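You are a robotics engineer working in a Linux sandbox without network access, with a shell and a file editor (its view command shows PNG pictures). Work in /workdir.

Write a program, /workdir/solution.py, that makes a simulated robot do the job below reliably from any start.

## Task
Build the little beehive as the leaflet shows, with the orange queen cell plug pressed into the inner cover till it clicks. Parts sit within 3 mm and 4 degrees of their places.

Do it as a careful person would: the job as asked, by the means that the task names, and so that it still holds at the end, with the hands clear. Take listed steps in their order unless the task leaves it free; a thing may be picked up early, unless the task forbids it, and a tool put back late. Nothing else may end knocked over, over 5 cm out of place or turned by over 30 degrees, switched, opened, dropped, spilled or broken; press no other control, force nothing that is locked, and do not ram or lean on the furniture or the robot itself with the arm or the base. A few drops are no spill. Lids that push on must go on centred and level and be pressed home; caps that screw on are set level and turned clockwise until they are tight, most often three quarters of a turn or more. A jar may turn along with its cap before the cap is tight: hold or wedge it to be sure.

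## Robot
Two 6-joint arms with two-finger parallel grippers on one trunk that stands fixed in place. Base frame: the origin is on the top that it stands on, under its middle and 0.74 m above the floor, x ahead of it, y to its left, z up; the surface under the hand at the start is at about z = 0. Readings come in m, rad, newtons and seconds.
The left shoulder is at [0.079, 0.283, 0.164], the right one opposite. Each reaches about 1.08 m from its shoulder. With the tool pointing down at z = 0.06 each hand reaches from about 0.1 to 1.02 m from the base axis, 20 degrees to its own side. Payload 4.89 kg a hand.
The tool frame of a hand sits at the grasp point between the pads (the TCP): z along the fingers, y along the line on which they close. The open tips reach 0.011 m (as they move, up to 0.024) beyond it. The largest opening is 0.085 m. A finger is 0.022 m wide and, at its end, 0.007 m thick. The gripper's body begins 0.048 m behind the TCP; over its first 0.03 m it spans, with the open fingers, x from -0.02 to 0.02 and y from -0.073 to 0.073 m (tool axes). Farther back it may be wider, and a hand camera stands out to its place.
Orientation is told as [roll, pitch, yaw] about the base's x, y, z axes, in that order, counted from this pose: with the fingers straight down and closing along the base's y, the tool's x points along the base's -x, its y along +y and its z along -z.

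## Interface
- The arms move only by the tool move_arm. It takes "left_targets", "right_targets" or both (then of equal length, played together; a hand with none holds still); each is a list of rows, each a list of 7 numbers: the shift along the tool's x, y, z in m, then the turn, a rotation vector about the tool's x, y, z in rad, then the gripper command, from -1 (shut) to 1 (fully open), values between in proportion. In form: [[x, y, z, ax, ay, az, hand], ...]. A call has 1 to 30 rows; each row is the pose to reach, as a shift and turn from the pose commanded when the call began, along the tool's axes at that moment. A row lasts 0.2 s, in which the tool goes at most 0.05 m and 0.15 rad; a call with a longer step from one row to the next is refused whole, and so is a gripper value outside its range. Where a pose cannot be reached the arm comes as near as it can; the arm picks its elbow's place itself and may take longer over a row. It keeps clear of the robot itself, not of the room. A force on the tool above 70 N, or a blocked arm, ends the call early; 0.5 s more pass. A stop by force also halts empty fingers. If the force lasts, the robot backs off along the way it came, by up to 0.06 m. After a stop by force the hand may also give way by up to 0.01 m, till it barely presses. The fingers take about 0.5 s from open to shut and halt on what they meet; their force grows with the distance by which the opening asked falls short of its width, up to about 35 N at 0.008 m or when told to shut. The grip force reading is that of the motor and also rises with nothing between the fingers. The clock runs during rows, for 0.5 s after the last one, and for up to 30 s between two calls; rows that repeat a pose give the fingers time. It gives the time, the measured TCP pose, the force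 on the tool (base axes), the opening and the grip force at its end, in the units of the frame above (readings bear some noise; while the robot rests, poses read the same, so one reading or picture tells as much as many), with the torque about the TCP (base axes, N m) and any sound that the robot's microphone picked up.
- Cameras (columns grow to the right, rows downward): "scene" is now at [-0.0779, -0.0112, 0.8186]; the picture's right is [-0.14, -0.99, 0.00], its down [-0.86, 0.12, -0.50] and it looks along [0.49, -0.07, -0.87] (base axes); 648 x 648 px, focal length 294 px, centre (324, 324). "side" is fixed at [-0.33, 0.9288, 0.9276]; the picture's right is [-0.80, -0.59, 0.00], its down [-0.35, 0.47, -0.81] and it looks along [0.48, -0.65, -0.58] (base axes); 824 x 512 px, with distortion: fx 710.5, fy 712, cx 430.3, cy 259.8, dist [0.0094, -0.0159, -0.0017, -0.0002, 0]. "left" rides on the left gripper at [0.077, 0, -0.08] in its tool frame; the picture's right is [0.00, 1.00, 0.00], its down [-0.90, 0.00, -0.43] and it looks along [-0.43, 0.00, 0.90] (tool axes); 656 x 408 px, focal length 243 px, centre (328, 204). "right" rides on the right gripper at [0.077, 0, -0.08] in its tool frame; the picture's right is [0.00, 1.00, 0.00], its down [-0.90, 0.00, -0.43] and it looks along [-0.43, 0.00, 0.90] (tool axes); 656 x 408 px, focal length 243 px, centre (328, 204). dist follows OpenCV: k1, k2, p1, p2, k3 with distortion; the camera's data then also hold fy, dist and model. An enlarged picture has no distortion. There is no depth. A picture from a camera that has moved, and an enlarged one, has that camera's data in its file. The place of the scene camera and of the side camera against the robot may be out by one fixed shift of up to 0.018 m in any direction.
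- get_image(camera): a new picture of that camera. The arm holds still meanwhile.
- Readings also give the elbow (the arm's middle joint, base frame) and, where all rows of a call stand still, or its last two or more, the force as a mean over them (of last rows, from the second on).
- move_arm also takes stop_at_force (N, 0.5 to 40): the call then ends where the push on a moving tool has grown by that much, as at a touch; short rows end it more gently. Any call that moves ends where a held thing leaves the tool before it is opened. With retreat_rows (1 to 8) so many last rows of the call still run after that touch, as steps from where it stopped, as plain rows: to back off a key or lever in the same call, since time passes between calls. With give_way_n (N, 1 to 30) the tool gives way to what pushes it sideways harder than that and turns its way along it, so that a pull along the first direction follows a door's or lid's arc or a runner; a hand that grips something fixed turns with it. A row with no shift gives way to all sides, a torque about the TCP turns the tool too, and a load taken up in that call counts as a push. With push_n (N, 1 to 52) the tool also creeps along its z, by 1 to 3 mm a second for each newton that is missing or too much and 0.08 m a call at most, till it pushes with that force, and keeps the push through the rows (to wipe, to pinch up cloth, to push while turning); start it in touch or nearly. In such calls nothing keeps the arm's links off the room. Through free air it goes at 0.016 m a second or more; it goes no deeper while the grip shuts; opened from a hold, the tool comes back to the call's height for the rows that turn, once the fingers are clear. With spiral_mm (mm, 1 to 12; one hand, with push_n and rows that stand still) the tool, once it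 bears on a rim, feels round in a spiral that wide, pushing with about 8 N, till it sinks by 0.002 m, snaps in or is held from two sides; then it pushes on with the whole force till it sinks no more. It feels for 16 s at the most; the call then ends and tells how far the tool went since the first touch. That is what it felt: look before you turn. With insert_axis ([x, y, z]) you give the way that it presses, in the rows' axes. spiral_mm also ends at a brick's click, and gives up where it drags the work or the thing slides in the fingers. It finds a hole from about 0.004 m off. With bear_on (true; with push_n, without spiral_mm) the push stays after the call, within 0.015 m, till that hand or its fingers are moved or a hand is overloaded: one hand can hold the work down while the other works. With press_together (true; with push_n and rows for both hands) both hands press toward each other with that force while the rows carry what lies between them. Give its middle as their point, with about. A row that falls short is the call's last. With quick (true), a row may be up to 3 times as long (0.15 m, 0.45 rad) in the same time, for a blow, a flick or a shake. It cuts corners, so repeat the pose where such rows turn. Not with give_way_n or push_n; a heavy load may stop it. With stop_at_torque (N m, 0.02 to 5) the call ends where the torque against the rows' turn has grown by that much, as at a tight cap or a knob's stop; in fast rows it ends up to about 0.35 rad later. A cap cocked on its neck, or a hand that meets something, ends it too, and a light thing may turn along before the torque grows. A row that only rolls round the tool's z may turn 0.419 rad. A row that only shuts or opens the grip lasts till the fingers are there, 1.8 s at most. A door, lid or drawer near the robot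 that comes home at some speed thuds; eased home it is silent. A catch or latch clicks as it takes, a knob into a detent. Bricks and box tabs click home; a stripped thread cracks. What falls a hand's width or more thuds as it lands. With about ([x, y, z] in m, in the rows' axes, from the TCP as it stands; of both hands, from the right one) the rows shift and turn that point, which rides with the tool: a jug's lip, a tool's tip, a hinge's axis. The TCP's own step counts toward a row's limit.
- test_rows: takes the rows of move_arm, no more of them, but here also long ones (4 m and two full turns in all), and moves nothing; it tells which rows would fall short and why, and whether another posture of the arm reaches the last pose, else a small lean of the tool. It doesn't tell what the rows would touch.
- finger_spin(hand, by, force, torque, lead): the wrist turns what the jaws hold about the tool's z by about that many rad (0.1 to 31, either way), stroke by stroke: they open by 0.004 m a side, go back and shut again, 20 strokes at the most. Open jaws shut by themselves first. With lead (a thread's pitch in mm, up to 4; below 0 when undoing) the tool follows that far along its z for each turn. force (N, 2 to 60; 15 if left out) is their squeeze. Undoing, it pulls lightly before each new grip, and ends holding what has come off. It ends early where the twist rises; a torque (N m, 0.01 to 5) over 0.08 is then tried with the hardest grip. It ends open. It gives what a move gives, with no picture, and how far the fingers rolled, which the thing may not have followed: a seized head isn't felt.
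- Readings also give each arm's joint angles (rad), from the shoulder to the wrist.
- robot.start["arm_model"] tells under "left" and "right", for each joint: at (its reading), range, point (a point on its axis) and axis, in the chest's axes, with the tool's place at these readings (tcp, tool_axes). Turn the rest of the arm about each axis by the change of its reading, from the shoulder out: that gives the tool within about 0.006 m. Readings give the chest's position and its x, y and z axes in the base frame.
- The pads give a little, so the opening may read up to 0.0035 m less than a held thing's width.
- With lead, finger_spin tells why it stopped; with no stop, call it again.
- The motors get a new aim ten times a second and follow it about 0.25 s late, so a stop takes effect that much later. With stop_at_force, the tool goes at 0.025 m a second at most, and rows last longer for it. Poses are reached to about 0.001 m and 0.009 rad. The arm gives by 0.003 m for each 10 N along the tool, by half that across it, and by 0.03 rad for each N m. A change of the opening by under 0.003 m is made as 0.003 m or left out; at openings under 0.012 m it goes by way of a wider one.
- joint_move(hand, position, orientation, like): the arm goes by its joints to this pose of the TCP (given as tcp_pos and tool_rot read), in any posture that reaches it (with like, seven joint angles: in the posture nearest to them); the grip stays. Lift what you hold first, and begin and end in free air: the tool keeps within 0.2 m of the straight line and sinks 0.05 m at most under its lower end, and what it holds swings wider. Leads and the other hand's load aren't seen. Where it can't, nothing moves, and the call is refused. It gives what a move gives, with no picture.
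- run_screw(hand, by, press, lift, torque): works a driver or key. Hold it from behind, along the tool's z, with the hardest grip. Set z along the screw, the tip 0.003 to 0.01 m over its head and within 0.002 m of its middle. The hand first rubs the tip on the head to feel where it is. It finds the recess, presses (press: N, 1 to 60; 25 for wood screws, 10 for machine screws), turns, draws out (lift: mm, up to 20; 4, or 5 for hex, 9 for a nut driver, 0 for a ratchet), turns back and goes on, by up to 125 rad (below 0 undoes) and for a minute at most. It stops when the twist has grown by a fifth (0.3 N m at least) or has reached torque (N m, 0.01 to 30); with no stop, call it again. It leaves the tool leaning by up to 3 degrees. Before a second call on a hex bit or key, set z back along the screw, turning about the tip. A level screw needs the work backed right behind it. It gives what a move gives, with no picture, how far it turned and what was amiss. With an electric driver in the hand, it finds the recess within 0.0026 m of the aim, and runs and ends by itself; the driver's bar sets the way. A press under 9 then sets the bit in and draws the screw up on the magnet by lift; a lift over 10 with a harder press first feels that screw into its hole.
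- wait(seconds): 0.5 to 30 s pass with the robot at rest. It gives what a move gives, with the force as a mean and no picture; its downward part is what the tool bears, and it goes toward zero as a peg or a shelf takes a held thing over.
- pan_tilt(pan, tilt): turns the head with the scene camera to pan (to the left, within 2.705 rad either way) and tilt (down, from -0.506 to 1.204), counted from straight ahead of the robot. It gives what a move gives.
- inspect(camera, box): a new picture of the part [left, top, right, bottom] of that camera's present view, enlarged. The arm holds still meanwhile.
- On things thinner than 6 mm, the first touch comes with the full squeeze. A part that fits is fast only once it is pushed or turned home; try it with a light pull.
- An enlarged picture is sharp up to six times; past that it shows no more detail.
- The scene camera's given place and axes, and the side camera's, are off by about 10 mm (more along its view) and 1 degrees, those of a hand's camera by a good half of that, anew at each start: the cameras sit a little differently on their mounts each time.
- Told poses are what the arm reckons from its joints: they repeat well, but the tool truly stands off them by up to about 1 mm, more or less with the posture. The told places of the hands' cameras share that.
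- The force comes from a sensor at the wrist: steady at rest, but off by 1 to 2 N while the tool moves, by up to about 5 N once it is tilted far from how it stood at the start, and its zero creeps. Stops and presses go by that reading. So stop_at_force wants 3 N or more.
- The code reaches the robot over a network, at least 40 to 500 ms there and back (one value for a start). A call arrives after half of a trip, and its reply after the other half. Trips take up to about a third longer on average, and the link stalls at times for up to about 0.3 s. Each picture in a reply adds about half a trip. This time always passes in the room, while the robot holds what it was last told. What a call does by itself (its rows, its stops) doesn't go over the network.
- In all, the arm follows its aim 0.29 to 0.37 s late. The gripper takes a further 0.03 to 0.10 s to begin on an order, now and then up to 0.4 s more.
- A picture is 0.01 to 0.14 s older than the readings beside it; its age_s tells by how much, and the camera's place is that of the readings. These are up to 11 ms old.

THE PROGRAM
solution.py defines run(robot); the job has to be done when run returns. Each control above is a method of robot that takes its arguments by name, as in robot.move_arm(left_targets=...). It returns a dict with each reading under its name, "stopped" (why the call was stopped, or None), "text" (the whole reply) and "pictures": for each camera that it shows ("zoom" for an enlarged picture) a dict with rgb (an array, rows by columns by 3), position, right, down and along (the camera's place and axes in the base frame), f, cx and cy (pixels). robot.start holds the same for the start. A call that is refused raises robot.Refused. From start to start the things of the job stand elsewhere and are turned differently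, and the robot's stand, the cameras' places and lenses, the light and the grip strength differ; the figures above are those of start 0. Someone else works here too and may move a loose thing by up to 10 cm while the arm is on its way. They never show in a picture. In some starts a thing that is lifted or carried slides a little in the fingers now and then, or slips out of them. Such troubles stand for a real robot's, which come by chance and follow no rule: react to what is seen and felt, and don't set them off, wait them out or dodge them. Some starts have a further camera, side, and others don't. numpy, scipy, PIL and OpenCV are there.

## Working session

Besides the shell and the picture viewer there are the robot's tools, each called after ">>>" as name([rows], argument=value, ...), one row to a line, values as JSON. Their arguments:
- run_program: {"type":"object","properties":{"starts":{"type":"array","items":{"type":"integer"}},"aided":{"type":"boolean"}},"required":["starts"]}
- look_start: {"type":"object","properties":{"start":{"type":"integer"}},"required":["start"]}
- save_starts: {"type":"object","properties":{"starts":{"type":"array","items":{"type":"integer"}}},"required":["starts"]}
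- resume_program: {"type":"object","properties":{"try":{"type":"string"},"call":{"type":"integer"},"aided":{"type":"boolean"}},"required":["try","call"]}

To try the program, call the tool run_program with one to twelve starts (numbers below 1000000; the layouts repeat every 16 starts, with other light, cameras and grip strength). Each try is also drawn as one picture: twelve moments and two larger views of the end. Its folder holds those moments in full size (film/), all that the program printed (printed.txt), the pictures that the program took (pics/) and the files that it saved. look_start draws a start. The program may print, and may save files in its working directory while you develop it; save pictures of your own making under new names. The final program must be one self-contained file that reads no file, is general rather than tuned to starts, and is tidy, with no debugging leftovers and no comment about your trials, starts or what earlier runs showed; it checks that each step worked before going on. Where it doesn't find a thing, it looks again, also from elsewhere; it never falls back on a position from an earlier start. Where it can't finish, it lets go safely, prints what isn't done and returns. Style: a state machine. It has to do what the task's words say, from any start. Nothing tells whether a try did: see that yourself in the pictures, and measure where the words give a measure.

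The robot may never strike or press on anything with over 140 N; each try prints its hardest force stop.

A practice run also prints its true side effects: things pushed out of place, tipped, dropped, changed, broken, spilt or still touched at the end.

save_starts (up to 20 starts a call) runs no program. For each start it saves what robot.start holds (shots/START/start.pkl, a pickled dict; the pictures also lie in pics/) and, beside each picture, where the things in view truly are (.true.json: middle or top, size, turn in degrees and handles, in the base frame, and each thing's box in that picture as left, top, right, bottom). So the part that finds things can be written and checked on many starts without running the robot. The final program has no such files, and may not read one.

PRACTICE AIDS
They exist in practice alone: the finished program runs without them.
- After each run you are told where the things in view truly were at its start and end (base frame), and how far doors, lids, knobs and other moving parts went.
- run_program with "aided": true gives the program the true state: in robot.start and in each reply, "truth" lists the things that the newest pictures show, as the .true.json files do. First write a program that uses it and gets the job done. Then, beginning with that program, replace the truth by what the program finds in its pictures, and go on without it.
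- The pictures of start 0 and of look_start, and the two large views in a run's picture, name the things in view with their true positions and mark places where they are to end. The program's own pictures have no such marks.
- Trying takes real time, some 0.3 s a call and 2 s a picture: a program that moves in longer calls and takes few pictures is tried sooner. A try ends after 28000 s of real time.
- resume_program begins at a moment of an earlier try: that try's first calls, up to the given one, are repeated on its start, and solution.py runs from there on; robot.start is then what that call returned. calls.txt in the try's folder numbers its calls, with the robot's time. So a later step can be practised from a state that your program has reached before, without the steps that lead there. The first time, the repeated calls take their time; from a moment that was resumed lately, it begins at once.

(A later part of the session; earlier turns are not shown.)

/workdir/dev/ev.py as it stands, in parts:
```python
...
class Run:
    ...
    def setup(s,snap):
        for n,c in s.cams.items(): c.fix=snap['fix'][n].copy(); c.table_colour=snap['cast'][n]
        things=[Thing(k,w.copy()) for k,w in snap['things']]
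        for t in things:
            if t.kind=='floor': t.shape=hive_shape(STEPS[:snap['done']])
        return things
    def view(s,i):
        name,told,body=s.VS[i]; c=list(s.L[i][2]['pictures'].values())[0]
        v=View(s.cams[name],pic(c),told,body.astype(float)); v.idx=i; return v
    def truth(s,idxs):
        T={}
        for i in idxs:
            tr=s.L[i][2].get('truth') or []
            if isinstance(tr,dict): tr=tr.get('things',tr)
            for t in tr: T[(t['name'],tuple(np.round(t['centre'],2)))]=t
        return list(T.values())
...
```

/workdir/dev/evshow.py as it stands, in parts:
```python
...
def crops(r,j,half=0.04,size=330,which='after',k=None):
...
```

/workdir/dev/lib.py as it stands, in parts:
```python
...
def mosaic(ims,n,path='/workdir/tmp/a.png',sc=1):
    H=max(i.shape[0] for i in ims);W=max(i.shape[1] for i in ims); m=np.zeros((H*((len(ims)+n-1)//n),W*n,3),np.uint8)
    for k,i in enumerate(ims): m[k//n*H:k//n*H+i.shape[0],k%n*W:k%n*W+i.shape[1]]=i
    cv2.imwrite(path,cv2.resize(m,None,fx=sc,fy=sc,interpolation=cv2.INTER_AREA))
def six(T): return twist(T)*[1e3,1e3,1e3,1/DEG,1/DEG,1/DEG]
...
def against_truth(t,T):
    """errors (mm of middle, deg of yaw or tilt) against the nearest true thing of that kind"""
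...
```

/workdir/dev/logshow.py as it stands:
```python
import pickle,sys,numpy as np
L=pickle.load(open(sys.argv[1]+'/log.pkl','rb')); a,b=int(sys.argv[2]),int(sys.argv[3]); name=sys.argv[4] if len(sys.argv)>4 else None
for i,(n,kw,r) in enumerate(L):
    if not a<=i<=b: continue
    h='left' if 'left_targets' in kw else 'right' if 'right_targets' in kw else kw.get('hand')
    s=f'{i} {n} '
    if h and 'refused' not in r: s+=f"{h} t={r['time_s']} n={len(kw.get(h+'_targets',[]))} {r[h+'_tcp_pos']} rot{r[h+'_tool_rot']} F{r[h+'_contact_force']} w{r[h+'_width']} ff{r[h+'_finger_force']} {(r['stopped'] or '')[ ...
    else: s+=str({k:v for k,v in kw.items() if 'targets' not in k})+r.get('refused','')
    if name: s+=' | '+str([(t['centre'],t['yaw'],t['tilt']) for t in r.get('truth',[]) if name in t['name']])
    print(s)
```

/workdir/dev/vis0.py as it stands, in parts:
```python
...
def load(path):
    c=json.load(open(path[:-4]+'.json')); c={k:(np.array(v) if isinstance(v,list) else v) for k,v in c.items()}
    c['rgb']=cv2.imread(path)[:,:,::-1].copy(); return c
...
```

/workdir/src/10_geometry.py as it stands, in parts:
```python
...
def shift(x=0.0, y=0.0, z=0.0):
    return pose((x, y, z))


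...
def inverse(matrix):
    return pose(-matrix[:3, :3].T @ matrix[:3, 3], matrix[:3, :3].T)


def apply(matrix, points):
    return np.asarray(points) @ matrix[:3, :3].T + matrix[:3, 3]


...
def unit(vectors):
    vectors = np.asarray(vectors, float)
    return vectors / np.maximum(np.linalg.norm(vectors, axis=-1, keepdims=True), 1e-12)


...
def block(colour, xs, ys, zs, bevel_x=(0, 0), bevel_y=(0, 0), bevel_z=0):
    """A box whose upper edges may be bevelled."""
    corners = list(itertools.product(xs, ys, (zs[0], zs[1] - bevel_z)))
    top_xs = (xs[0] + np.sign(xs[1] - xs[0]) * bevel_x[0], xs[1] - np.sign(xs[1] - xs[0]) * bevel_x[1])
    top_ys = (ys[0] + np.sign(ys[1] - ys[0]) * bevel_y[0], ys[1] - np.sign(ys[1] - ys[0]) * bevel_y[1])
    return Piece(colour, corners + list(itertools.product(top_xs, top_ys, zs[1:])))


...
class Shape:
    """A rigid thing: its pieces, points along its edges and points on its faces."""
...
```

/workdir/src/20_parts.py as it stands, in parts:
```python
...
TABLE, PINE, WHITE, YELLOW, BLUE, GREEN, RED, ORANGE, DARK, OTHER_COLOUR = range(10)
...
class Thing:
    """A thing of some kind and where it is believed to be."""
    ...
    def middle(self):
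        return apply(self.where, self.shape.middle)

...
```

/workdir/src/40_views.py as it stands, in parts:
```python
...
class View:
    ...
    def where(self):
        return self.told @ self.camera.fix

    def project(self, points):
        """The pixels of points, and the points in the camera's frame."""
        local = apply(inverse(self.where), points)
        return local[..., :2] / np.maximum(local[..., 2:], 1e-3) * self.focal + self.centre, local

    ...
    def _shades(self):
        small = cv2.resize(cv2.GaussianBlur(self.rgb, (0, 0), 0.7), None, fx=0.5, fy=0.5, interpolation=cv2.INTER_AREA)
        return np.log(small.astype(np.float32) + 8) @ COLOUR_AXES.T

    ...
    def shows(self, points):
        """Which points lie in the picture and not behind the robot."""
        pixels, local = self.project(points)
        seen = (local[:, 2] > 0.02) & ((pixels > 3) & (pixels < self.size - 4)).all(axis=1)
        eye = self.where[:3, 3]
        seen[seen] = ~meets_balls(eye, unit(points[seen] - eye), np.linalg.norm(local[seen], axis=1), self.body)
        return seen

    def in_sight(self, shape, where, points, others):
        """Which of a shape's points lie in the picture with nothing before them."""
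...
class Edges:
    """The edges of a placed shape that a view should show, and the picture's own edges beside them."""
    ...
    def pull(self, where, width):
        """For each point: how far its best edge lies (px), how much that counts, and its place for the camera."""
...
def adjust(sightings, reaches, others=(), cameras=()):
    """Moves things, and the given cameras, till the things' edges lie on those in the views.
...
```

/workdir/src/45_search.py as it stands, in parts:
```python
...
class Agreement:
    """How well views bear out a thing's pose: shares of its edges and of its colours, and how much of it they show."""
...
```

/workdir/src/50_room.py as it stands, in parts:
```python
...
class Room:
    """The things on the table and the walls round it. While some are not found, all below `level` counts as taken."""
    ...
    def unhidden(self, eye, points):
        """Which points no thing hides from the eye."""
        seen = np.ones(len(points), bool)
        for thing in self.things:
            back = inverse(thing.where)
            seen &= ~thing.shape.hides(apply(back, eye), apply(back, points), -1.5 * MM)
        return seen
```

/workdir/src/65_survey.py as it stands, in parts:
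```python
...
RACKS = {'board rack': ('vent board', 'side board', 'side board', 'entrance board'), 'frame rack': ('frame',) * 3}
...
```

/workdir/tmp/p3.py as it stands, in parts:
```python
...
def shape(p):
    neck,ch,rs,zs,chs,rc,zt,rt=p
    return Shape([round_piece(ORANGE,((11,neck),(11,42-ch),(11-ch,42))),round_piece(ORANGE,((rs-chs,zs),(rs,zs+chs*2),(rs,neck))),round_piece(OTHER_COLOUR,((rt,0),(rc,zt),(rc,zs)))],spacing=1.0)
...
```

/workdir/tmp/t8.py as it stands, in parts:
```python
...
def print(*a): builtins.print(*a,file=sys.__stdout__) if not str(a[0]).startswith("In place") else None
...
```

```bash
cd /workdir; export OMP_NUM_THREADS=1; for s in 96 97 98 102 103 104 105 108 110; do echo == $s; python dev/ev.py runs/012_start$s tr | grep . | sed 's/ flaw/ f/g; s/ cost/ c/g' | cut -c1-1300; done
```

```text
== 96
[4] choose:192 choose:192<frame right c 0.6 f 0.2 w 22> reach:192 grasp:199 lift:203 carry:204 align:205 lower:210 release:212 check:214 choose:218<frame right c -19.3 f 0.2 w 22> reach:218 grasp:223 lift:227 carry:228 align:229 lower:234 release:236 check:238 choose:242<frame right c -19.3 f 0.2 w 22> reach:242 grasp:247 lift:251 carry:252 align:253 lower:258 release:260 check:262 choose:266<frame right c -19.4 f 0.2 w 22> reach:266 grasp:271 lift:275 carry:276 align:277 lower:282 release:284 check:286 choose:290<frame right c -19.3 f 0.2 w 22> reach:290
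== 97
[0] get_bearings:1(29.9s) choose:56<vent board left c 0.3 f 0.0 w 8> reach:56<!! the vent board is not where it was> recover:63(2.9s) choose:74<vent board left c 0.3 f 0.0 w 8> reach:74 grasp:82 lift:86 carry:87 align:88 lower:93 release:95 check:97
[2] choose:128 choose:128<side board left c 6.2 f 3.2 w 8> reach:128 grasp:134 lift:138 carry:139 align:140 lower:145 align:152 lower:157 align:164 lower:169 align:176 lower:181 align:188 lower:193(1.8s) release:199 check:201(1.8s)<!! the side board is not where it was> recover:205(3.0s)
[9] choose:372 choose:372(5.7s)<plug left c 7.2 f 2.0 w 10> reach:372 grasp:377<!! the fingers did not close on the queen cell plug> recover:384 choose:396<plug left c 1.8 f 0.5 w 22> reach:396 grasp:402 lift:406 carry:407 align:410 lower:415 release:416 check:418 choose:422 press:422 check:428
[11] choose:458 choose:458 finish:458<!! the hands cannot get clear> recover:459 finish:459
== 98
[6] choose:249 choose:249(3.7s)<frame right c 7.1 f 2.3 w 12> reach:249 grasp:254 lift:258 carry:259 offer:259(2.3s) take_over:269<frame left c 1.2 f 0.9 w 22> reach:269 grasp:274 carry:280 align:283 lower:288 release:290 check:292
== 102
== 103
[0] get_bearings:1(40.1s) choose:63<vent board left c 0.2 f 0.0 w 8> reach:63<!! the vent board is not where it was> recover:69(10.6s) choose:87<vent board left c 0.2 f 0.0 w 8> reach:87 grasp:94 lift:98 carry:99 align:100 lower:105 release:107 check:109
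[7] choose:268 choose:268<feeder right c 6.0 f 2.2 w 22> reach:268 grasp:274 lift:278 carry:279 offer:279 take_over:289<feeder left c 0.3 f 0.0 w 22> reach:289 grasp:295 carry:301 align:304 lower:309 release:311 check:313
== 104
[3] choose:136 choose:136<entrance board left c 0.3 f 0.0 w 8> reach:136 grasp:144 lift:148 carry:149<!! the entrance board has slipped out of the left hand> recover:150(6.0s) choose:162(3.2s)<entrance board right c -12.7 f 2.9 w 16> reach:162 grasp:168 lift:172 carry:173 offer:173 take_over:180<entrance board left c 0.6 f 0.4 w 8> reach:180 grasp:185 carry:191 align:193 lower:198 release:200 check:202
[6] choose:255 choose:255<frame right c 0.8 f 0.3 w 22> reach:255 grasp:259 lift:263 carry:264 align:265 lower:270 release:272 check:274 choose:278<frame right c -17.2 f 0.0 w 22> reach:278 grasp:283 lift:287 carry:288 align:289 lower:294 release:296 check:298
[8] choose:325 choose:325<cover left c 0.2 f 0.0 w 22> reach:325 grasp:331 lift:335<!! the cover has slipped out of the left hand> recover:336(2.1s) choose:347<cover left c 0.2 f 0.0 w 22> reach:347 grasp:353 lift:357 carry:358 align:359 lower:364 release:365 check:367
== 105
[4] choose:160 choose:160(8.7s)<frame right c 6.6 f 2.9 w 12> reach:160 grasp:167 lift:171 carry:172 offer:172(1.8s) take_over:179<frame left c 0.4 f 0.2 w 22> reach:179 grasp:184 carry:190 align:194 lower:199 release:201 check:203
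[5] choose:207 choose:207(6.1s)<frame right c 6.5 f 2.0 w 12> reach:207 grasp:213 lift:217 carry:218 offer:218(2.2s) take_over:226<frame left c 1.2 f 0.9 w 22> reach:226 grasp:232 carry:238 align:242 lower:247 release:249 check:251
[6] choose:255 choose:255(4.8s)<frame right c 6.5 f 2.0 w 12> reach:255 grasp:262 lift:266 carry:267 offer:267(2.0s) take_over:275<frame left c 1.2 f 0.9 w 22> reach:275 grasp:280 carry:286 align:291 lower:296 release:298 check:300
== 108
[3] choose:136 choose:136<entrance board left c 0.6 f 0.3 w 8> reach:136 grasp:141 lift:145<!! the entrance board has slipped out of the left hand> recover:146(5.5s) choose:157(2.4s)<entrance board left c 6.6 f 2.9 w 16> reach:157 choose:163(2.4s)<entrance board left c 6.7 f 2.9 w 16> reach:163 grasp:168 lift:172 carry:173 offer:173 take_over:180<entrance board right c 0.5 f 0.3 w 8> reach:180 grasp:185 carry:191 align:196 lower:201 release:203 check:205
[5] choose:236 choose:236<frame right c 0.7 f 0.3 w 22> reach:236 choose:241<frame right c 0.9 f 0.3 w 22> reach:241 grasp:246 lift:250 carry:251 align:252 carry:256 offer:256(2.8s)<!! the right arm finds no way> recover:258(1.9s) carry:266 offer:266(2.8s) take_over:272<frame left c 2.3 f 1.4 w 22> reach:272 grasp:278 carry:284 align:288 lower:293 align:299 lower:304 release:306 check:308
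[6] choose:312 choose:312<frame right c 0.9 f 0.3 w 22> reach:312 grasp:320 lift:324 carry:325 align:326 align:331 lower:336 release:338 check:340 choose:344<frame right c -16.1 f 0.0 w 22> reach:344 choose:349<frame right c -15.3 f 0.2 w 22> reach:349 grasp:354<!! the fingers met something on their way to the third wax frame> recover:358(1.6s) choose:369(2.1s)<frame right c -14.5 f 0.2 w 22> reach:369(2.1s) grasp:376<!! the fingers met something on their way to the third wax frame> recover:380(1.9s) choose:393(7.2s)<frame left c -12.7 f 0.3 w 22> reach:393(1.9s) choose:400(6.0s)<frame left c -13.9 f 0.0 w 22> reach:400 grasp:405<!! the fingers met something on their way to the third wax frame> recover:409 choose:420(5.5s)<frame left c -13.8 f 0.0 w 22> reach:420 choose:427(4.3s)<frame left c -12.8 f 0.2 w 22> reach:427 grasp:432<!! the fingers met something on their way to the third wax frame> recover:436(1.6s) choose:449(4.0s)<frame right c -11.9 f 0.9 w 22> reach:449(2.3s)
[8] choose:479 choose:479<cover left c 0.3 f 0.0 w 22> reach:479 grasp:486 lift:490<!! the cover has slipped out of the left hand> recover:491(2.0s) choose:504<cover left c 0.3 f 0.0 w 22> reach:504 grasp:511 lift:515 carry:516 align:519 lower:524 release:525 check:527
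== 110
[6] choose:219 choose:219<frame right c 0.4 f 0.0 w 22> reach:219 grasp:226 lift:230 carry:231<!! the frame has slipped out of the right hand> recover:232(3.3s) choose:241(1.9s)<frame right c 8.0 f 3.7 w 8> reach:241 grasp:247 lift:251<!! the frame has slipped out of the right hand> recover:252(3.5s) choose:261(1.7s)<frame right c 7.8 f 3.7 w 8> reach:261 grasp:267<!! the fingers did not close on the third wax frame> recover:273(3.7s) choose:282(1.8s)<frame right c 7.4 f 3.0 w 12> reach:282 choose:288(1.8s)<frame right c 7.3 f 3.0 w 12> reach:288 grasp:293 lift:297 carry:298 offer:298(1.6s) take_over:308<frame left c 0.6 f 0.0 w 22> reach:308 grasp:314 carry:320 align:323 lower:328 release:330 check:332
[8] choose:365 choose:365<cover left c 0.3 f 0.0 w 22> reach:365 grasp:372<!! the fingers did not close on the inner cover> recover:378(2.0s) choose:387<cover left c 0.5 f 0.0 w 22> reach:387 grasp:394 lift:398 carry:399 align:400 lower:405 release:406 check:408
[9] choose:412 choose:412<plug right c 0.6 f 0.2 w 22> reach:412 grasp:420 lift:424 carry:425<!! the plug has slipped out of the right hand> recover:428(1.7s) choose:438(2.9s)<plug right c 5.7 f 2.5 w 10> reach:438 choose:445(3.0s)<plug right c 6.1 f 2.5 w 10> reach:445 choose:450(3.0s)<plug right c 5.7 f 2.5 w 10> reach:450 choose:455(2.9s)<plug right c 5.7 f 2.5 w 10> reach:455 choose:460(3.1s)<plug right c 6.1 f 2.5 w 10> reach:460 choose:465(3.5s)<plug right c 5.9 f 2.5 w 10> reach:465 choose:472(2.6s)<plug right c 5.8 f 2.5 w 10> reach:472 grasp:480 lift:484 carry:485 offer:485(1.8s) take_over:493<plug left c 0.1 f 0.0 w 22> reach:493 grasp:499 carry:505 align:508 lower:513 release:514 check:516 choose:520 press:520 check:526 choose:530(3.1s)<plug right c -10.8 f 0.5 w 22> reach:530
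```

```bash
cd /workdir; export OMP_NUM_THREADS=1; python dev/ev.py runs/012_start109 all 0 0 | head -50 | cut -c1-120; python dev/logshow.py runs/012_start109 90 99 | grep move | cut -c1-200;  python dev/logshow.py runs/012_start109 143 147 | grep move | cut -c1-200
```

```text
0 58 hive lllllrrrrrsslr  [-0.35 -0.06 -0.    0.41  0.02]
1 58 stock lllllrrrrrsslr cpu 21.9 12
     roof [-0.05 -1.03  0.96  0.5   0.21] e0.74 c0.90 s16.57
     feeder [ 0.16 -0.31  0.91  0.4   0.57] e0.83 c0.84 s8.47
     side board [-0.53 -1.09  0.39  0.06  0.32] e0.72 c0.81 s3.96
     side board [-0.73 -1.09  0.3  -0.07  0.38] e0.84 c0.77 s5.55
     entrance board [-0.53 -0.56  0.91 -0.07  0.53] e0.81 c0.79 s10.55
     vent board [-0.88  0.21  0.85 -0.22  0.13] e0.77 c0.76 s12.96
     cover [-0.52  0.14  0.33  0.31  0.33] e0.80 c0.92 s13.86
     frame [ 0.67 -0.99  0.65 -0.35  0.37] e0.71 c0.76 s14.74
     frame [-0.41 -0.32  0.77 -0.13  0.27] e0.74 c0.78 s8.59
     frame [ 0.65 -1.01  0.41 -0.4   0.68] e0.74 c0.70 s10.52
     plug [ 5.49 10.51  9.1   0.   97.25] e0.66 c0.27 s2.50
2 64 stock lllllrrrrrsslrll cpu 10.6 12
     roof [-0.09 -0.9   0.87  0.52  0.08] e0.73 c0.90 s16.57
     feeder [ 0.16 -0.31  0.91  0.4   0.57] e0.83 c0.84 s8.47
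     side board [-0.61 -0.96  0.26  0.08  0.41] e0.73 c0.84 s4.58
     side board [-0.91 -0.64  0.22 -0.12  0.42] e0.85 c0.79 s6.24
     entrance board [-0.58 -0.42  0.76 -0.08  0.53] e0.81 c0.80 s11.74
     vent board [-0.89  0.34  0.8  -0.22  0.19] e0.77 c0.78 s15.12
     cover [-0.55  0.29  0.32  0.27  0.31] e0.82 c0.93 s15.83
     frame [ 0.66 -1.    0.65 -0.35  0.37] e0.71 c0.75 s14.91
     frame [-0.4  -0.28  0.77 -0.13  0.24] e0.74 c0.78 s8.59
     frame [ 0.65 -1.03  0.4  -0.4   0.7 ] e0.74 c0.70 s10.52
     plug [ 5.41 10.56  8.93  0.   97.51] e0.67 c0.27 s2.48
3 72 stock lllllrrrrrsslrllll cpu 10.2 12
     roof [-0.05 -1.03  0.96  0.5   0.21] e0.74 c0.90 s16.58
     feeder [ 0.16 -0.31  0.91  0.4   0.57] e0.83 c0.84 s8.47
     side board [ 0.5  -0.06  0.24 -0.13 -0.74] e0.75 c0.88 s6.37
     side board [-1.3   0.29  0.39 -0.35  0.47] e0.86 c0.80 s7.04
     entrance board [-0.55 -0.38  0.99 -0.08  0.45] e0.79 c0.81 s13.52
     vent board [-0.91  0.34  0.96 -0.22  0.22] e0.75 c0.79 s16.98
     cover [-0.61  0.35  0.39  0.27  0.29] e0.83 c0.93 s17.45
     frame [ 0.67 -1.    0.65 -0.35  0.37] e0.71 c0.75 s14.91
     frame [-0.42 -0.28  0.77 -0.13  0.22] e0.74 c0.78 s8.59
     frame [ 0.63 -1.03  0.4  -0.4   0.7 ] e0.74 c0.70 s10.51
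     plug [ 5.37 10.66  8.86  0.   98.08] e0.67 c0.25 s2.47
4 79 stock lllllrrrrrsslrlllllr cpu 11.0 12
     roof [-0.16 -0.83  0.79  0.52  0.09] e0.74 c0.91 s18.62
     feeder [ 0.05 -0.33  0.83  0.38  0.61] e0.81 c0.84 s10.26
     side board [ 0.52 -0.08  0.11 -0.09 -0.72] e0.76 c0.88 s7.09
     side board [-1.3   0.24  0.26 -0.37  0.48] e0.86 c0.80 s7.75
     entrance board [-0.55 -0.42  0.95 -0.07  0.45] e0.78 c0.78 s14.68
     vent board [-0.89  0.32  0.96 -0.22  0.21] e0.74 c0.80 s18.52
     cover [-0.59  0.3   0.41  0.27  0.3 ] e0.83 c0.93 s19.00
     frame [ 0.62 -1.03  0.64 -0.34  0.39] e0.70 c0.74 s16.71
     frame [-0.54 -0.35  0.78 -0.25  0.31] e0.77 c0.80 s9.53
     frame [ 0.59 -0.95  0.45 -0.38  0.72] e0.75 c0.72 s11.50
     plug [ 5.35 10.54  9.29  0.   97.18] e0.60 c0.28 s3.99
5 87 stock lllllrrrrrsslrlllllrll cpu 12.8 12
91 move_arm right t=214.7 n=10 [0.1718, -0.1815, 0.2496] rot[-0.741, 0.077, 1.258] F[1.1, 0.0, 2.9] w0.0851 ff0.1  
94 move_arm left t=231.5 n=13 [0.5875, 0.0579, 0.4054] rot[0.508, -0.325, 0.382] F[-0.5, -0.1, -0.1] w0.0851 ff0.1  
97 move_arm right t=235.9 n=10 [0.0257, -0.2918, 0.2608] rot[-0.382, -0.061, 0.583] F[-0.2, -0.9, 1.6] w0.0851 ff0.1 stopped in row 9 (right hand): the arm was blocked 
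99 move_arm left t=239.9 n=11 [0.3451, 0.2565, 0.4551] rot[0.0, 0.002, -0.099] F[-0.4, 0.6, 0.2] w0.0851 ff0.0  
143 move_arm right t=336.2 n=10 [0.3304, -0.2023, 0.2212] rot[-0.19, -0.621, -0.297] F[0.5, -0.3, 2.5] w0.0851 ff0.1  
146 move_arm left t=346.1 n=13 [0.3682, 0.1831, 0.3087] rot[0.527, 1.019, -2.175] F[-1.6, 1.7, 2.8] w0.0851 ff0.0  
147 move_arm left t=349.7 n=14 [0.4152, 0.2302, 0.3698] rot[0.441, 0.082, -1.091] F[-1.2, 0.5, 0.5] w0.0851 ff0.2  Exception ignored on flushing sys.stdout:
BrokenPipeError: [Errno 32] Broken pipe
```

```bash
cd /workdir; export OMP_NUM_THREADS=1; cat > dev/collect.py <<'EOF'
# collect.py out.pkl run_dirs: colour samples of well-fitted things, and agreement statistics
exec(open('/workdir/dev/ev.py').read().split("if __name__")[0])
S=collections.defaultdict(list); ST=[]; rng=np.random.default_rng(0)
def sample(v,sh,t,O):
    eye=apply(inverse(t.where),v.where[:3,3]); P=t.shape.face_points[:1500]; N=t.shape.face_normals[:1500]; C=t.shape.face_colours[:1500]
    f=np.einsum('ij,ij->i',N,unit(eye-P)); ch=np.flatnonzero(f>rng.random(len(f))*0.9+0.1)[:120]
    ch=ch[v.in_sight(t.shape,t.where,P[ch],O)]
    c=(v.project(apply(t.where,P[ch]))[0]/2+.25).astype(int); x=sh[c[:,1],c[:,0]]
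    for col in np.unique(C[ch]): S[int(col),t.kind].append(x[C[ch]==col])
for path in sys.argv[2:]:
    r=Run(path)
    for j,e in enumerate(r.EV):
        if e['name']=='locate_hive': continue
        if e['name']=='_take_stock' and j>2: continue
        A=r.setup(e['after']); T=r.truth(e['views']); V=[r.view(i) for i in e['views']]
        ts=[A[e['k']]] if e['name']=='measure' else [t for t in A if t.kind not in RACKS]
        good=[]
        for t in ts:
            er=against_truth(t if t.kind!='floor' else Thing('floor',t.where),T)
            if er is None: continue
            ag=Agreement(t,V,[o for o in A if o is not t]); ST.append((path[-8:],j,e['name'],t.kind,np.linalg.norm(er[:3]),abs(er[4]),ag.edges,ag.colours,ag.shown,bool(e.get('failed'))))
            if np.linalg.norm(er[:3])<2 and abs(er[4])<3: good.append(t)
        for v in V:
            sh=v._shades()-v.camera.table_colour
            for t in good: sample(v,sh,t,[o for o in A if o is not t])
            if e['name']=='_take_stock':
                p=rng.uniform((.05,-.55,0),(.65,.55,0),(150,3))+(0,[t for t in A if t.kind=='floor'][0].middle[1],0); room=Room(); room.things=A
                p=p[v.shows(p)]; p=p[room.unhidden(v.where[:3,3],p+(0,0,.002))]; c=(v.project(p)[0]/2+.25).astype(int); S[TABLE,'table'].append(sh[c[:,1],c[:,0]])
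pickle.dump(({k:np.vstack(v) for k,v in S.items()},ST),open(sys.argv[1],'wb'))
EOF
(python dev/collect.py tmp/c1.pkl runs/012_start{96,97,98,101,102,103} &  python dev/collect.py tmp/c2.pkl runs/012_start{104,105,107,108,109,110}; wait) 2>&1 | tail; cat > tmp/s1.py <<'EOF'
import pickle,numpy as np,collections
ST=sum((pickle.load(open(f'/workdir/tmp/c{k}.pkl','rb'))[1] for k in(1,2)),[])
np.set_printoptions(precision=2,suppress=True,linewidth=200)
for name in('measure','_take_stock'):
  for kind in sorted({s[3] for s in ST}):
    a=np.array([s[4:9] for s in ST if s[2]==name and s[3]==kind and s[4]<4 and s[5]<6])
    if len(a): print(name[:7],f'{kind:15}',len(a),'err',np.percentile(a[:,0],[50,95]),'edges',np.percentile(a[:,2],[0,5,50]),'col',np.percentile(a[:,3],[0,5,50]),'shown',a[:,4].min().round(2))
for s in ST:
    if s[4]>=3 or s[5]>=4 or s[9]: print(s[:4],np.array(s[4:9]),s[9])
EOF
python tmp/s1.py
```

```text
measure cover           39 err [0.58 1.13] edges [0.85 0.86 0.91] col [0.62 0.65 0.87] shown 2.32
measure entrance board  44 err [0.63 1.36] edges [0.79 0.88 0.92] col [0.88 0.91 0.97] shown 2.3
measure feeder          40 err [0.84 1.74] edges [0.75 0.78 0.86] col [0.75 0.79 0.86] shown 1.77
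measure frame           146 err [1.04 3.05] edges [0.77 0.79 0.85] col [0.43 0.61 0.79] shown 1.01
measure plug            59 err [0.64 1.39] edges [0.63 0.86 0.91] col [0.14 0.26 0.49] shown 1.49
measure roof            27 err [1.08 1.71] edges [0.71 0.71 0.78] col [0.88 0.89 0.92] shown 2.58
measure side board      79 err [0.73 1.88] edges [0.84 0.86 0.95] col [0.76 0.85 0.95] shown 1.34
measure vent board      39 err [0.78 1.55] edges [0.81 0.83 0.89] col [0.12 0.27 0.85] shown 2.21
_take_s cover           16 err [0.67 1.22] edges [0.78 0.79 0.82] col [0.88 0.89 0.91] shown 9.63
_take_s entrance board  16 err [0.74 1.2 ] edges [0.75 0.76 0.81] col [0.72 0.75 0.79] shown 9.01
_take_s feeder          16 err [1.1  2.36] edges [0.75 0.76 0.8 ] col [0.74 0.75 0.84] shown 6.43
_take_s floor           16 err [0.48 0.96] edges [0.75 0.75 0.78] col [0.61 0.61 0.8 ] shown 54.76
_take_s frame           46 err [1.4  3.34] edges [0.66 0.68 0.74] col [0.46 0.53 0.73] shown 8.59
_take_s leaflet         8 err [1.75 3.21] edges [0.55 0.55 0.57] col [0.65 0.65 0.67] shown 5.96
_take_s plug            9 err [0.63 1.42] edges [0.7  0.71 0.77] col [0.31 0.34 0.57] shown 9.42
_take_s roof            16 err [1.33 2.03] edges [0.69 0.71 0.74] col [0.88 0.88 0.9 ] shown 14.64
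_take_s side board      32 err [0.69 1.3 ] edges [0.68 0.72 0.84] col [0.66 0.67 0.8 ] shown 3.96
_take_s vent board      16 err [0.81 1.95] edges [0.6  0.66 0.78] col [0.31 0.54 0.72] shown 10.4
('_start96', 1, '_take_stock', 'frame') [ 3.34  3.3   0.67  0.46 10.52] False
('_start96', 2, '_take_stock', 'frame') [ 3.34  3.3   0.67  0.46 10.52] False
('_start96', 30, 'measure', 'frame') [4.54 4.64 0.78 0.73 3.54] False
('_start96', 35, 'measure', 'frame') [4.58 4.64 0.8  0.74 3.46] False
('_start96', 40, 'measure', 'frame') [3.94 4.63 0.78 0.72 3.59] False
('_start96', 45, 'measure', 'frame') [5.51 4.76 0.79 0.77 3.54] False
('_start97', 1, '_take_stock', 'leaflet') [4.69 0.   0.58 0.61 9.13] False
('_start97', 2, 'measure', 'vent board') [0.83 0.04 0.89 0.12 3.48] True
('_start97', 34, 'measure', 'side board') [13.99  0.    0.72  0.8   1.63] False
('_start97', 37, 'measure', 'side board') [11.3   0.    0.42  0.74  2.01] True
('_start97', 57, 'measure', 'frame') [3.62 3.59 0.98 0.78 1.01] False
('_start98', 1, '_take_stock', 'leaflet') [6.95 0.01 0.57 0.58 8.78] False
('_start98', 2, '_take_stock', 'leaflet') [6.95 0.01 0.57 0.58 8.78] False
('_start98', 36, 'measure', 'frame') [3.15 0.59 0.88 0.78 2.07] False
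('start101', 1, '_take_stock', 'leaflet') [4.26 0.01 0.57 0.59 7.72] False
('start101', 1, '_take_stock', 'plug') [ 18.28 102.93   0.56   0.33  13.8 ] False
('start101', 47, 'measure', 'plug') [ 19.38 102.29   0.59   0.37   4.23] False
('start101', 48, 'measure', 'plug') [ 18.82 102.26   0.58   0.33   4.23] False
('start101', 57, 'measure', 'plug') [1.82 0.91 0.85 0.14 2.61] True
('start103', 3, 'measure', 'vent board') [0.15 0.1  0.91 0.16 3.86] True
('start104', 1, '_take_stock', 'leaflet') [4.74 0.01 0.58 0.69 6.45] False
('start104', 1, '_take_stock', 'frame') [4.13 4.04 0.73 0.74 8.18] False
('start104', 41, 'measure', 'frame') [3.4  4.42 0.91 0.84 2.49] False
('start107', 1, '_take_stock', 'leaflet') [3.62 0.   0.74 0.69 5.96] False
('start107', 1, '_take_stock', 'frame') [ 3.4   4.17  0.69  0.75 19.18] False
('start107', 1, '_take_stock', 'frame') [ 3.74  4.45  0.73  0.69 12.03] False
('start107', 54, 'measure', 'plug') [16.05 90.25  0.44  0.37  2.95] True
('start107', 57, 'measure', 'plug') [15.71 89.97  0.51  0.41  2.8 ] True
('start107', 60, 'measure', 'plug') [17.02 72.81  0.65  0.61  2.95] False
('start107', 61, 'measure', 'plug') [17.02 72.81  0.44  0.47  4.03] True
('start107', 64, 'measure', 'plug') [17.77 75.26  0.59  0.49  2.87] False
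('start107', 65, 'measure', 'plug') [19.25 74.08  0.64  0.51  2.98] False
('start107', 68, 'measure', 'plug') [17.25 99.69  0.48  0.27  4.21] True
('start108', 1, '_take_stock', 'leaflet') [10.14  0.01  0.53  0.69  7.81] False
('start108', 1, '_take_stock', 'frame') [ 3.1   4.15  0.72  0.6  13.15] False
('start108', 33, 'measure', 'frame') [3.35 0.97 0.86 0.78 3.27] False
('start108', 34, 'measure', 'frame') [3.02 1.65 0.87 0.78 3.25] False
('start108', 55, 'measure', 'frame') [2.66 4.52 0.85 0.73 2.77] False
('start108', 56, 'measure', 'frame') [ 8.48 10.72  0.87  0.75  2.43] False
('start108', 57, 'measure', 'frame') [ 8.73 10.66  0.83  0.73  2.19] False
('start108', 60, 'measure', 'frame') [ 8.28 10.46  0.77  0.7   2.67] False
('start108', 63, 'measure', 'frame') [3.05 4.82 0.84 0.76 3.77] False
('start108', 64, 'measure', 'frame') [3.16 4.46 0.85 0.74 2.59] False
('start108', 67, 'measure', 'frame') [ 9.4  11.73  0.81  0.81  3.13] False
('start108', 68, 'measure', 'frame') [ 7.99 10.11  0.79  0.82  2.83] False
('start109', 1, '_take_stock', 'plug') [14.94 97.25  0.66  0.27  2.5 ] False
('start109', 2, '_take_stock', 'plug') [14.85 97.51  0.67  0.27  2.48] False
('start109', 45, 'measure', 'frame') [3.54 4.47 0.88 0.88 2.79] False
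('start109', 84, 'measure', 'plug') [24.98  6.59  0.32 -0.11  3.11] True
('start110', 1, '_take_stock', 'vent board') [ 3.96  5.42  0.6   0.8  14.79] False
```

```bash
cd /workdir; export OMP_NUM_THREADS=1; cat > tmp/p4.py <<'EOF'
exec(open('/workdir/dev/evshow.py').read().split("\nif __name__")[0])
ims=[]
for run,js in (('012_start96',[30]),('012_start108',[55,67])):
    r=Run('runs/'+run)
    for j in js:
        c=crops(r,j,0.1,430); ims+=c[1]+[c[1][0]*0]*(3-len(c[1])); e=r.EV[j]; A=r.setup(e['after']); print(j,six(inverse([t for t in A if t.kind=='floor'][0].where)@A[e['k']].where),[(t['centre'],t['yaw'],t['tilt']) for t in r.truth(e['views']) if 'wax' in t['name']])
mosaic(ims,3)
EOF
python tmp/p4.py; python dev/ev.py runs/012_start96 ev 4 4
```

```text
30 [-68.33  -0.4   26.77   0.34   4.63   0.15] [([0.172, -0.138, 0.058], -111.0, 0), ([0.385, -0.049, 0.076], -94.0, 0), ([0.139, -0.224, 0.058], -111.0, 0)]
55 [ 27.27  -0.28  25.74  -7.04   0.88 179.7 ] [([0.377, -0.066, 0.076], -81.0, 0), ([0.383, -0.105, 0.076], 99.0, 0), ([0.389, -0.145, 0.076], -81.0, 0)]
67 [  39.06    0.67   28.01   18.4     0.36 -179.03] [([0.377, -0.065, 0.076], -81.0, 0), ([0.383, -0.104, 0.076], 99.0, 0), ([0.389, -0.144, 0.076], -81.0, 0)]
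26 198 frame slr  err [ 0.32 -0.74  0.32  0.1   0.68] was [-1.2 -3.1 -0.1 -0.3  3.3] e0.92 c0.73 s2.39
27 208 frame slr  err [-0.48 -0.04  0.7   0.47  0.22] was [ 0.7 -0.1  0.7  0.5  0.1] e0.82 c0.68 s3.37
30 217 frame slr  err [-1.02 -4.38  0.6  -0.42  4.64] was [-1.1 -0.4  0.5 -0.5  0.2] e0.78 c0.73 s3.54
31 222 frame slr  err [ 0.25 -0.8   0.28 -0.33  0.51] was [-1.  -4.4  0.6 -0.4  4.6] e0.90 c0.78 s3.24
32 232 frame slr  err [-0.46 -0.56  0.05  0.07  0.41] was [ 1.1 -0.9  0.1  0.5  0.5] e0.84 c0.71 s3.45
35 241 frame slr  err [ 0.88 -4.44  0.67 -0.01  4.64] was [-0.  -0.1  0.5 -0.3  0.3] e0.80 c0.74 s3.46
36 246 frame slr  err [ 0.86 -0.8   0.25  0.04  0.39] was [ 0.9 -4.4  0.7 -0.   4.6] e0.90 c0.77 s3.13
37 256 frame slr  err [-0.74  0.35  0.79 -0.28 -0.31] was [ 1.5 -0.1  0.3  0.1 -0.8] e0.82 c0.67 s3.56
40 265 frame slr  err [-0.53 -3.85  0.68 -0.32  4.63] was [-1.1  0.2  0.6 -0.6  0.1] e0.78 c0.72 s3.59
41 270 frame slr  err [ 0.31 -0.12  0.4  -0.3   0.43] was [-0.5 -3.8  0.7 -0.3  4.6] e0.90 c0.75 s3.19
42 280 frame slr  err [-1.03  0.   -0.05  0.1  -0.35] was [ 0.9 -0.4  0.1  0.3 -0.6] e0.81 c0.68 s3.38
45 289 frame slr  err [ 2.6  -4.82  0.56  0.31  4.76] was [-0.5 -0.3  0.5  0.1  0.2] e0.79 c0.77 s3.54
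46 294 frame slr  err [ 0.94 -0.76  0.32  0.29  0.46] was [ 2.6 -4.8  0.6  0.3  4.8] e0.89 c0.76 s3.24
```

View /workdir/tmp/a.png

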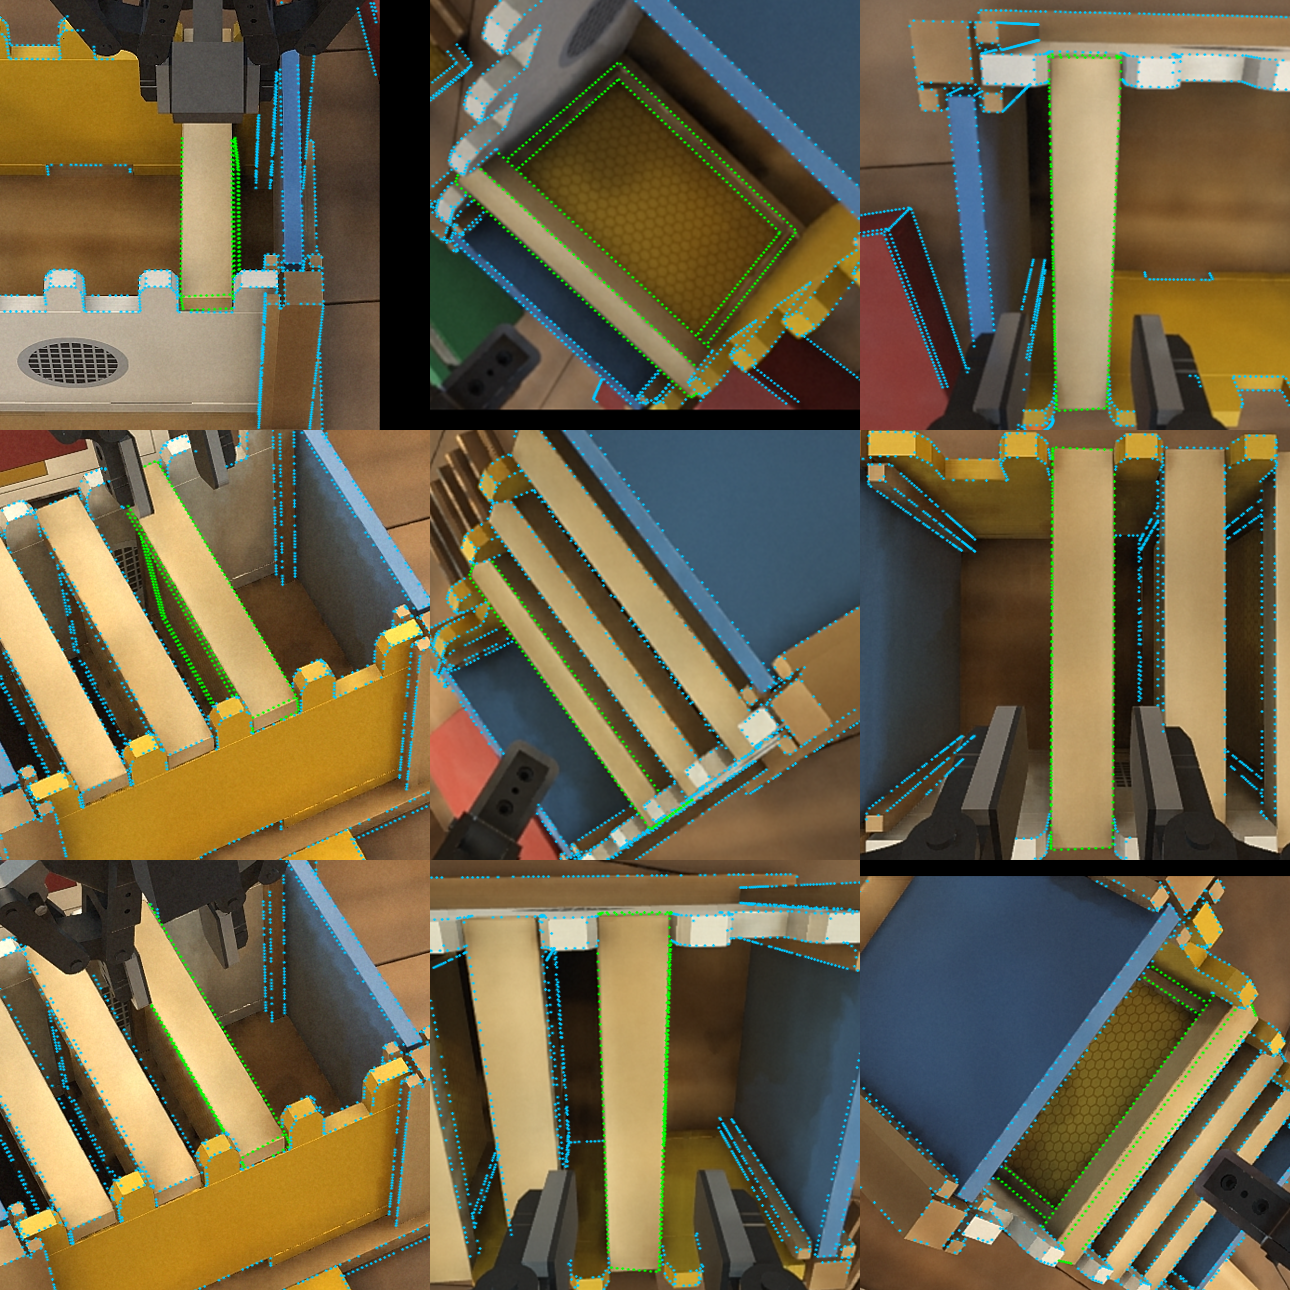

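```bash
cd /workdir; export OMP_NUM_THREADS=1; cat > tmp/p5.py <<'EOF'
exec(open('/workdir/dev/evshow.py').read().split("\nif __name__")[0])
ims=[]
for run,kind in (('012_start105','frame'),('012_start103','feeder'),('012_start102','roof')):
    r=Run('runs/'+run)
    offers=[x for x in r.TR if x[0]==('offer' if kind!='roof' else 'align')]
    for j,e in enumerate(r.EV):
        if e['name']=='measure' and e['before']['things'][e['k']][0]==kind and any(x[2]<=e['at']<=x[3] for x in offers):
            c=crops(r,j,0.1 if kind!='roof' else .15,460); ims+=(c[1]+[c[1][0]*0]*3)[:3]; break
mosaic(ims,3)
EOF
python tmp/p5.py
```

```text
(no output)
```

View /workdir/tmp/a.png

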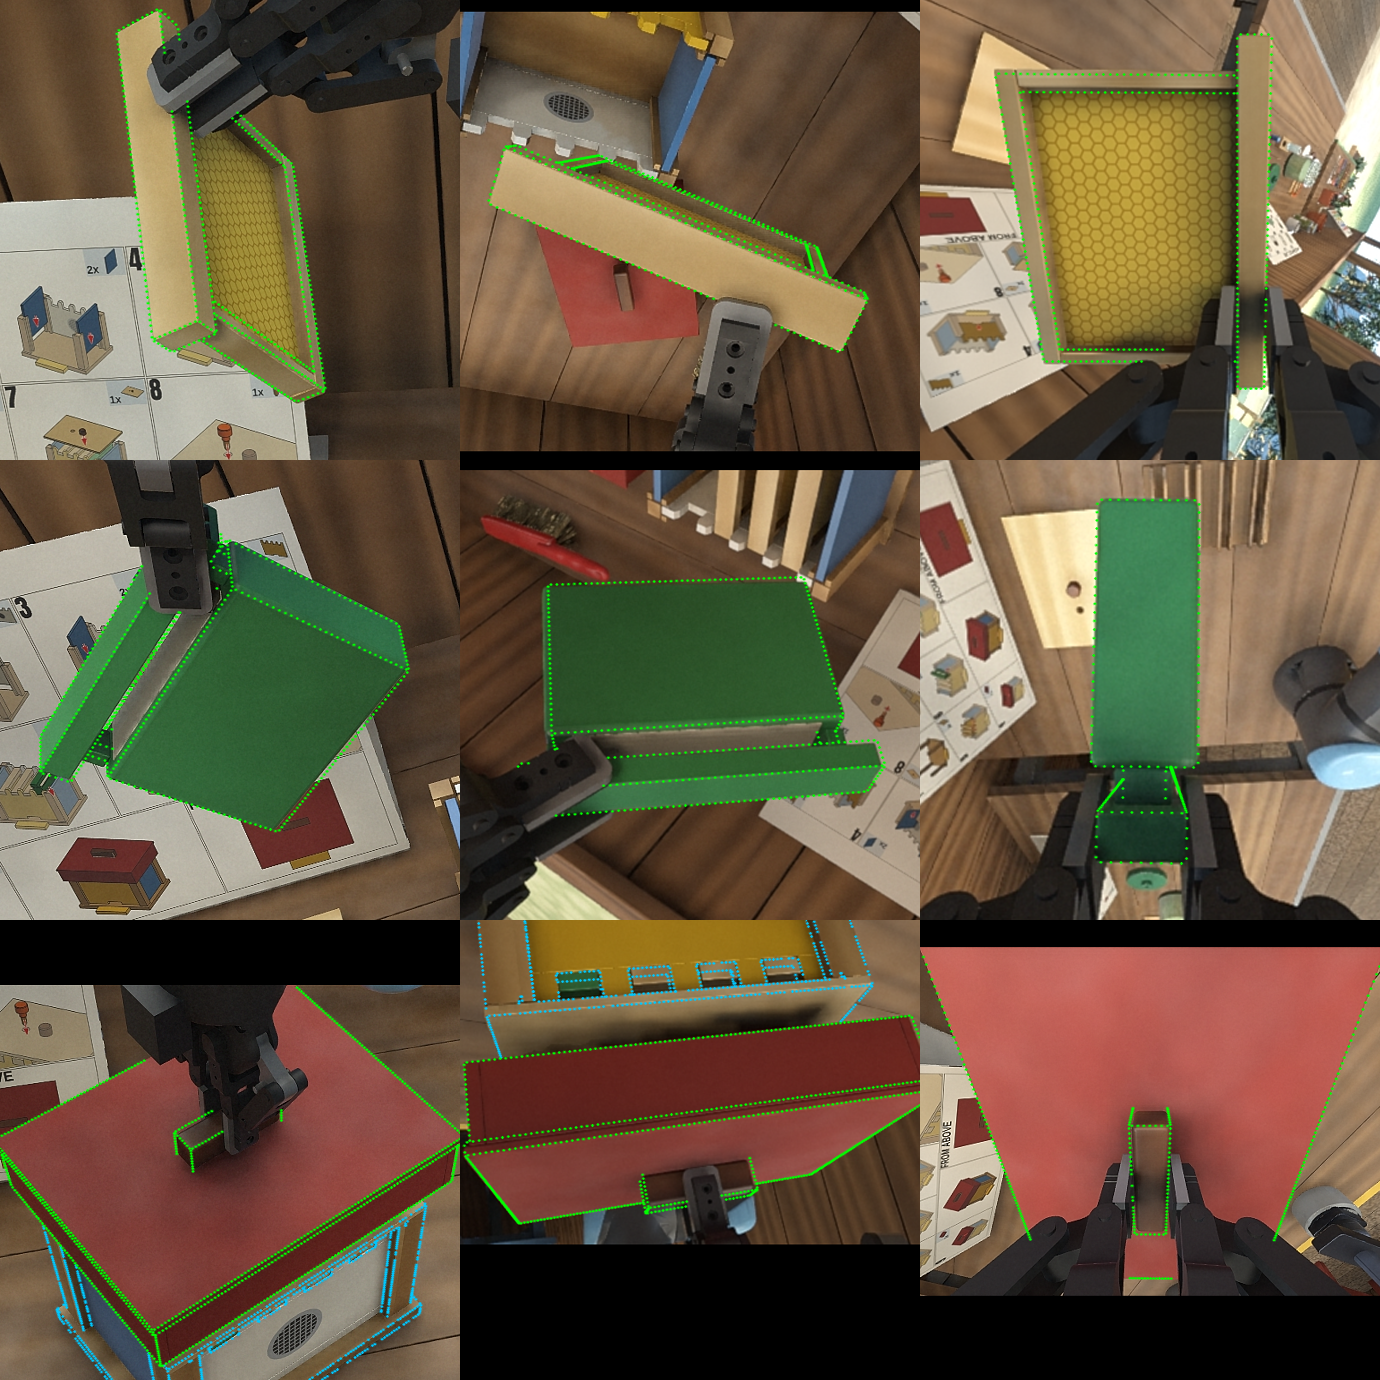

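```bash
cd /workdir; export OMP_NUM_THREADS=1; cat > tmp/p6.py <<'EOF'
exec(open('/workdir/dev/evshow.py').read().split("\nif __name__")[0])
kind=sys.argv[1]
def shape(p):
    if kind=='frame':
        bb,bw,sw,yo,yi,wax,top=p
        return Shape([block(PINE,(-11,11),(-71,71),(top,100)),block(PINE,(-bw,bw),(-yo,yo),(0,bb)),block(YELLOW,(-wax,wax),(-yi,yi),(bb,top))]+[block(PINE,(-sw,sw),(yi*s,yo*s),(bb,top)) for s in(-1,1)])
    hw,hl,h,px,y0,y1,top=p
    return Shape([block(GREEN,(-11,11),(-71,71),(top,100)),block(GREEN,(-hw,hw),(-hl,hl),(0,h))]+[block(GREEN,(-px,px),(y0*s,y1*s),(h,top)) for s in(-1,1)])
S=[]
for run in (('105','98','102') if kind=='frame' else ('103','102','104','96','105')):
    r=Run('runs/012_start'+run); offers=[x for x in r.TR if x[0] in('offer','align')]
    for j,e in enumerate(r.EV):
        if e['name']=='measure' and e['before']['things'][e['k']][0]==kind and any(x[2]<=e['at']<=x[3] for x in offers) and len(S)<12:
            A=r.setup(e['after']); t=A[e['k']]; S.append((r,j,t,[r.view(i) for i in e['views']],[o for o in A if o is not t],e))
def score(p,show=False):
    sh=shape(p); tot=0; E_=[]
    for r,j,t,V,O,e in S:
        r.setup(e['after']); t.shape=sh
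        adjust([(t,V,shift(z=.05),np.array([.003,.003,.003,.1,.1,.1]))],(0.002,),O)
        for v in V:
            E=Edges(v,sh,t.where,O,0.003); m,w,_=E.pull(t.where,max(1.0,0.0007/E.pixel_size)); tot+=(w@E.lengths)/max(E.lengths.sum(),1e-9)
        if show: E_.append(np.linalg.norm(against_truth(t,r.truth(e['views']))[:3]))
    if show: print(np.array(E_))
    return tot
p=np.array([8,8,8,59,53,2,88.] if kind=='frame' else [15,58,78,6,49,57,88.]); score(p); best=score(p,True); print(best)
for it in range(2):
    for k in range(len(p)):
        for d in (1,-1,2,-2) if it==0 else (.5,-.5):
            while True:
                q=p.copy(); q[k]+=d
                if q.min()<0.3: break
                s=score(q)
                if s>best: best,p=s,q
                else: break
    print(p,best)
score(p,True)
EOF
(timeout 560 python tmp/p6.py frame > tmp/o1.txt & timeout 560 python tmp/p6.py feeder > tmp/o2.txt; wait); cat tmp/o1.txt tmp/o2.txt
```

```text
[0.23 1.2  1.58 1.1  1.7  1.3  0.86 1.04 0.89 1.99 0.9  1.17]
22.88728856373001
[ 8.  8.  8. 60. 55.  4. 88.] 24.95622326101223
[ 8.   8.   8.  60.5 54.5  4.  88.5] 25.891468418443182
[0.4  0.65 0.69 0.56 0.83 0.57 0.72 0.85 1.1  0.91 1.37 1.16]
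[0.73 0.7  0.41 1.44 0.92 1.15 0.25]
11.943896957438083
[15. 60. 76.  6. 50. 57. 89.] 12.618960575249996
[14.5 60.  76.   6.  50.  57.  89. ] 12.950513007236845
[0.44 0.48 0.87 0.94 1.07 0.5  0.99]
```

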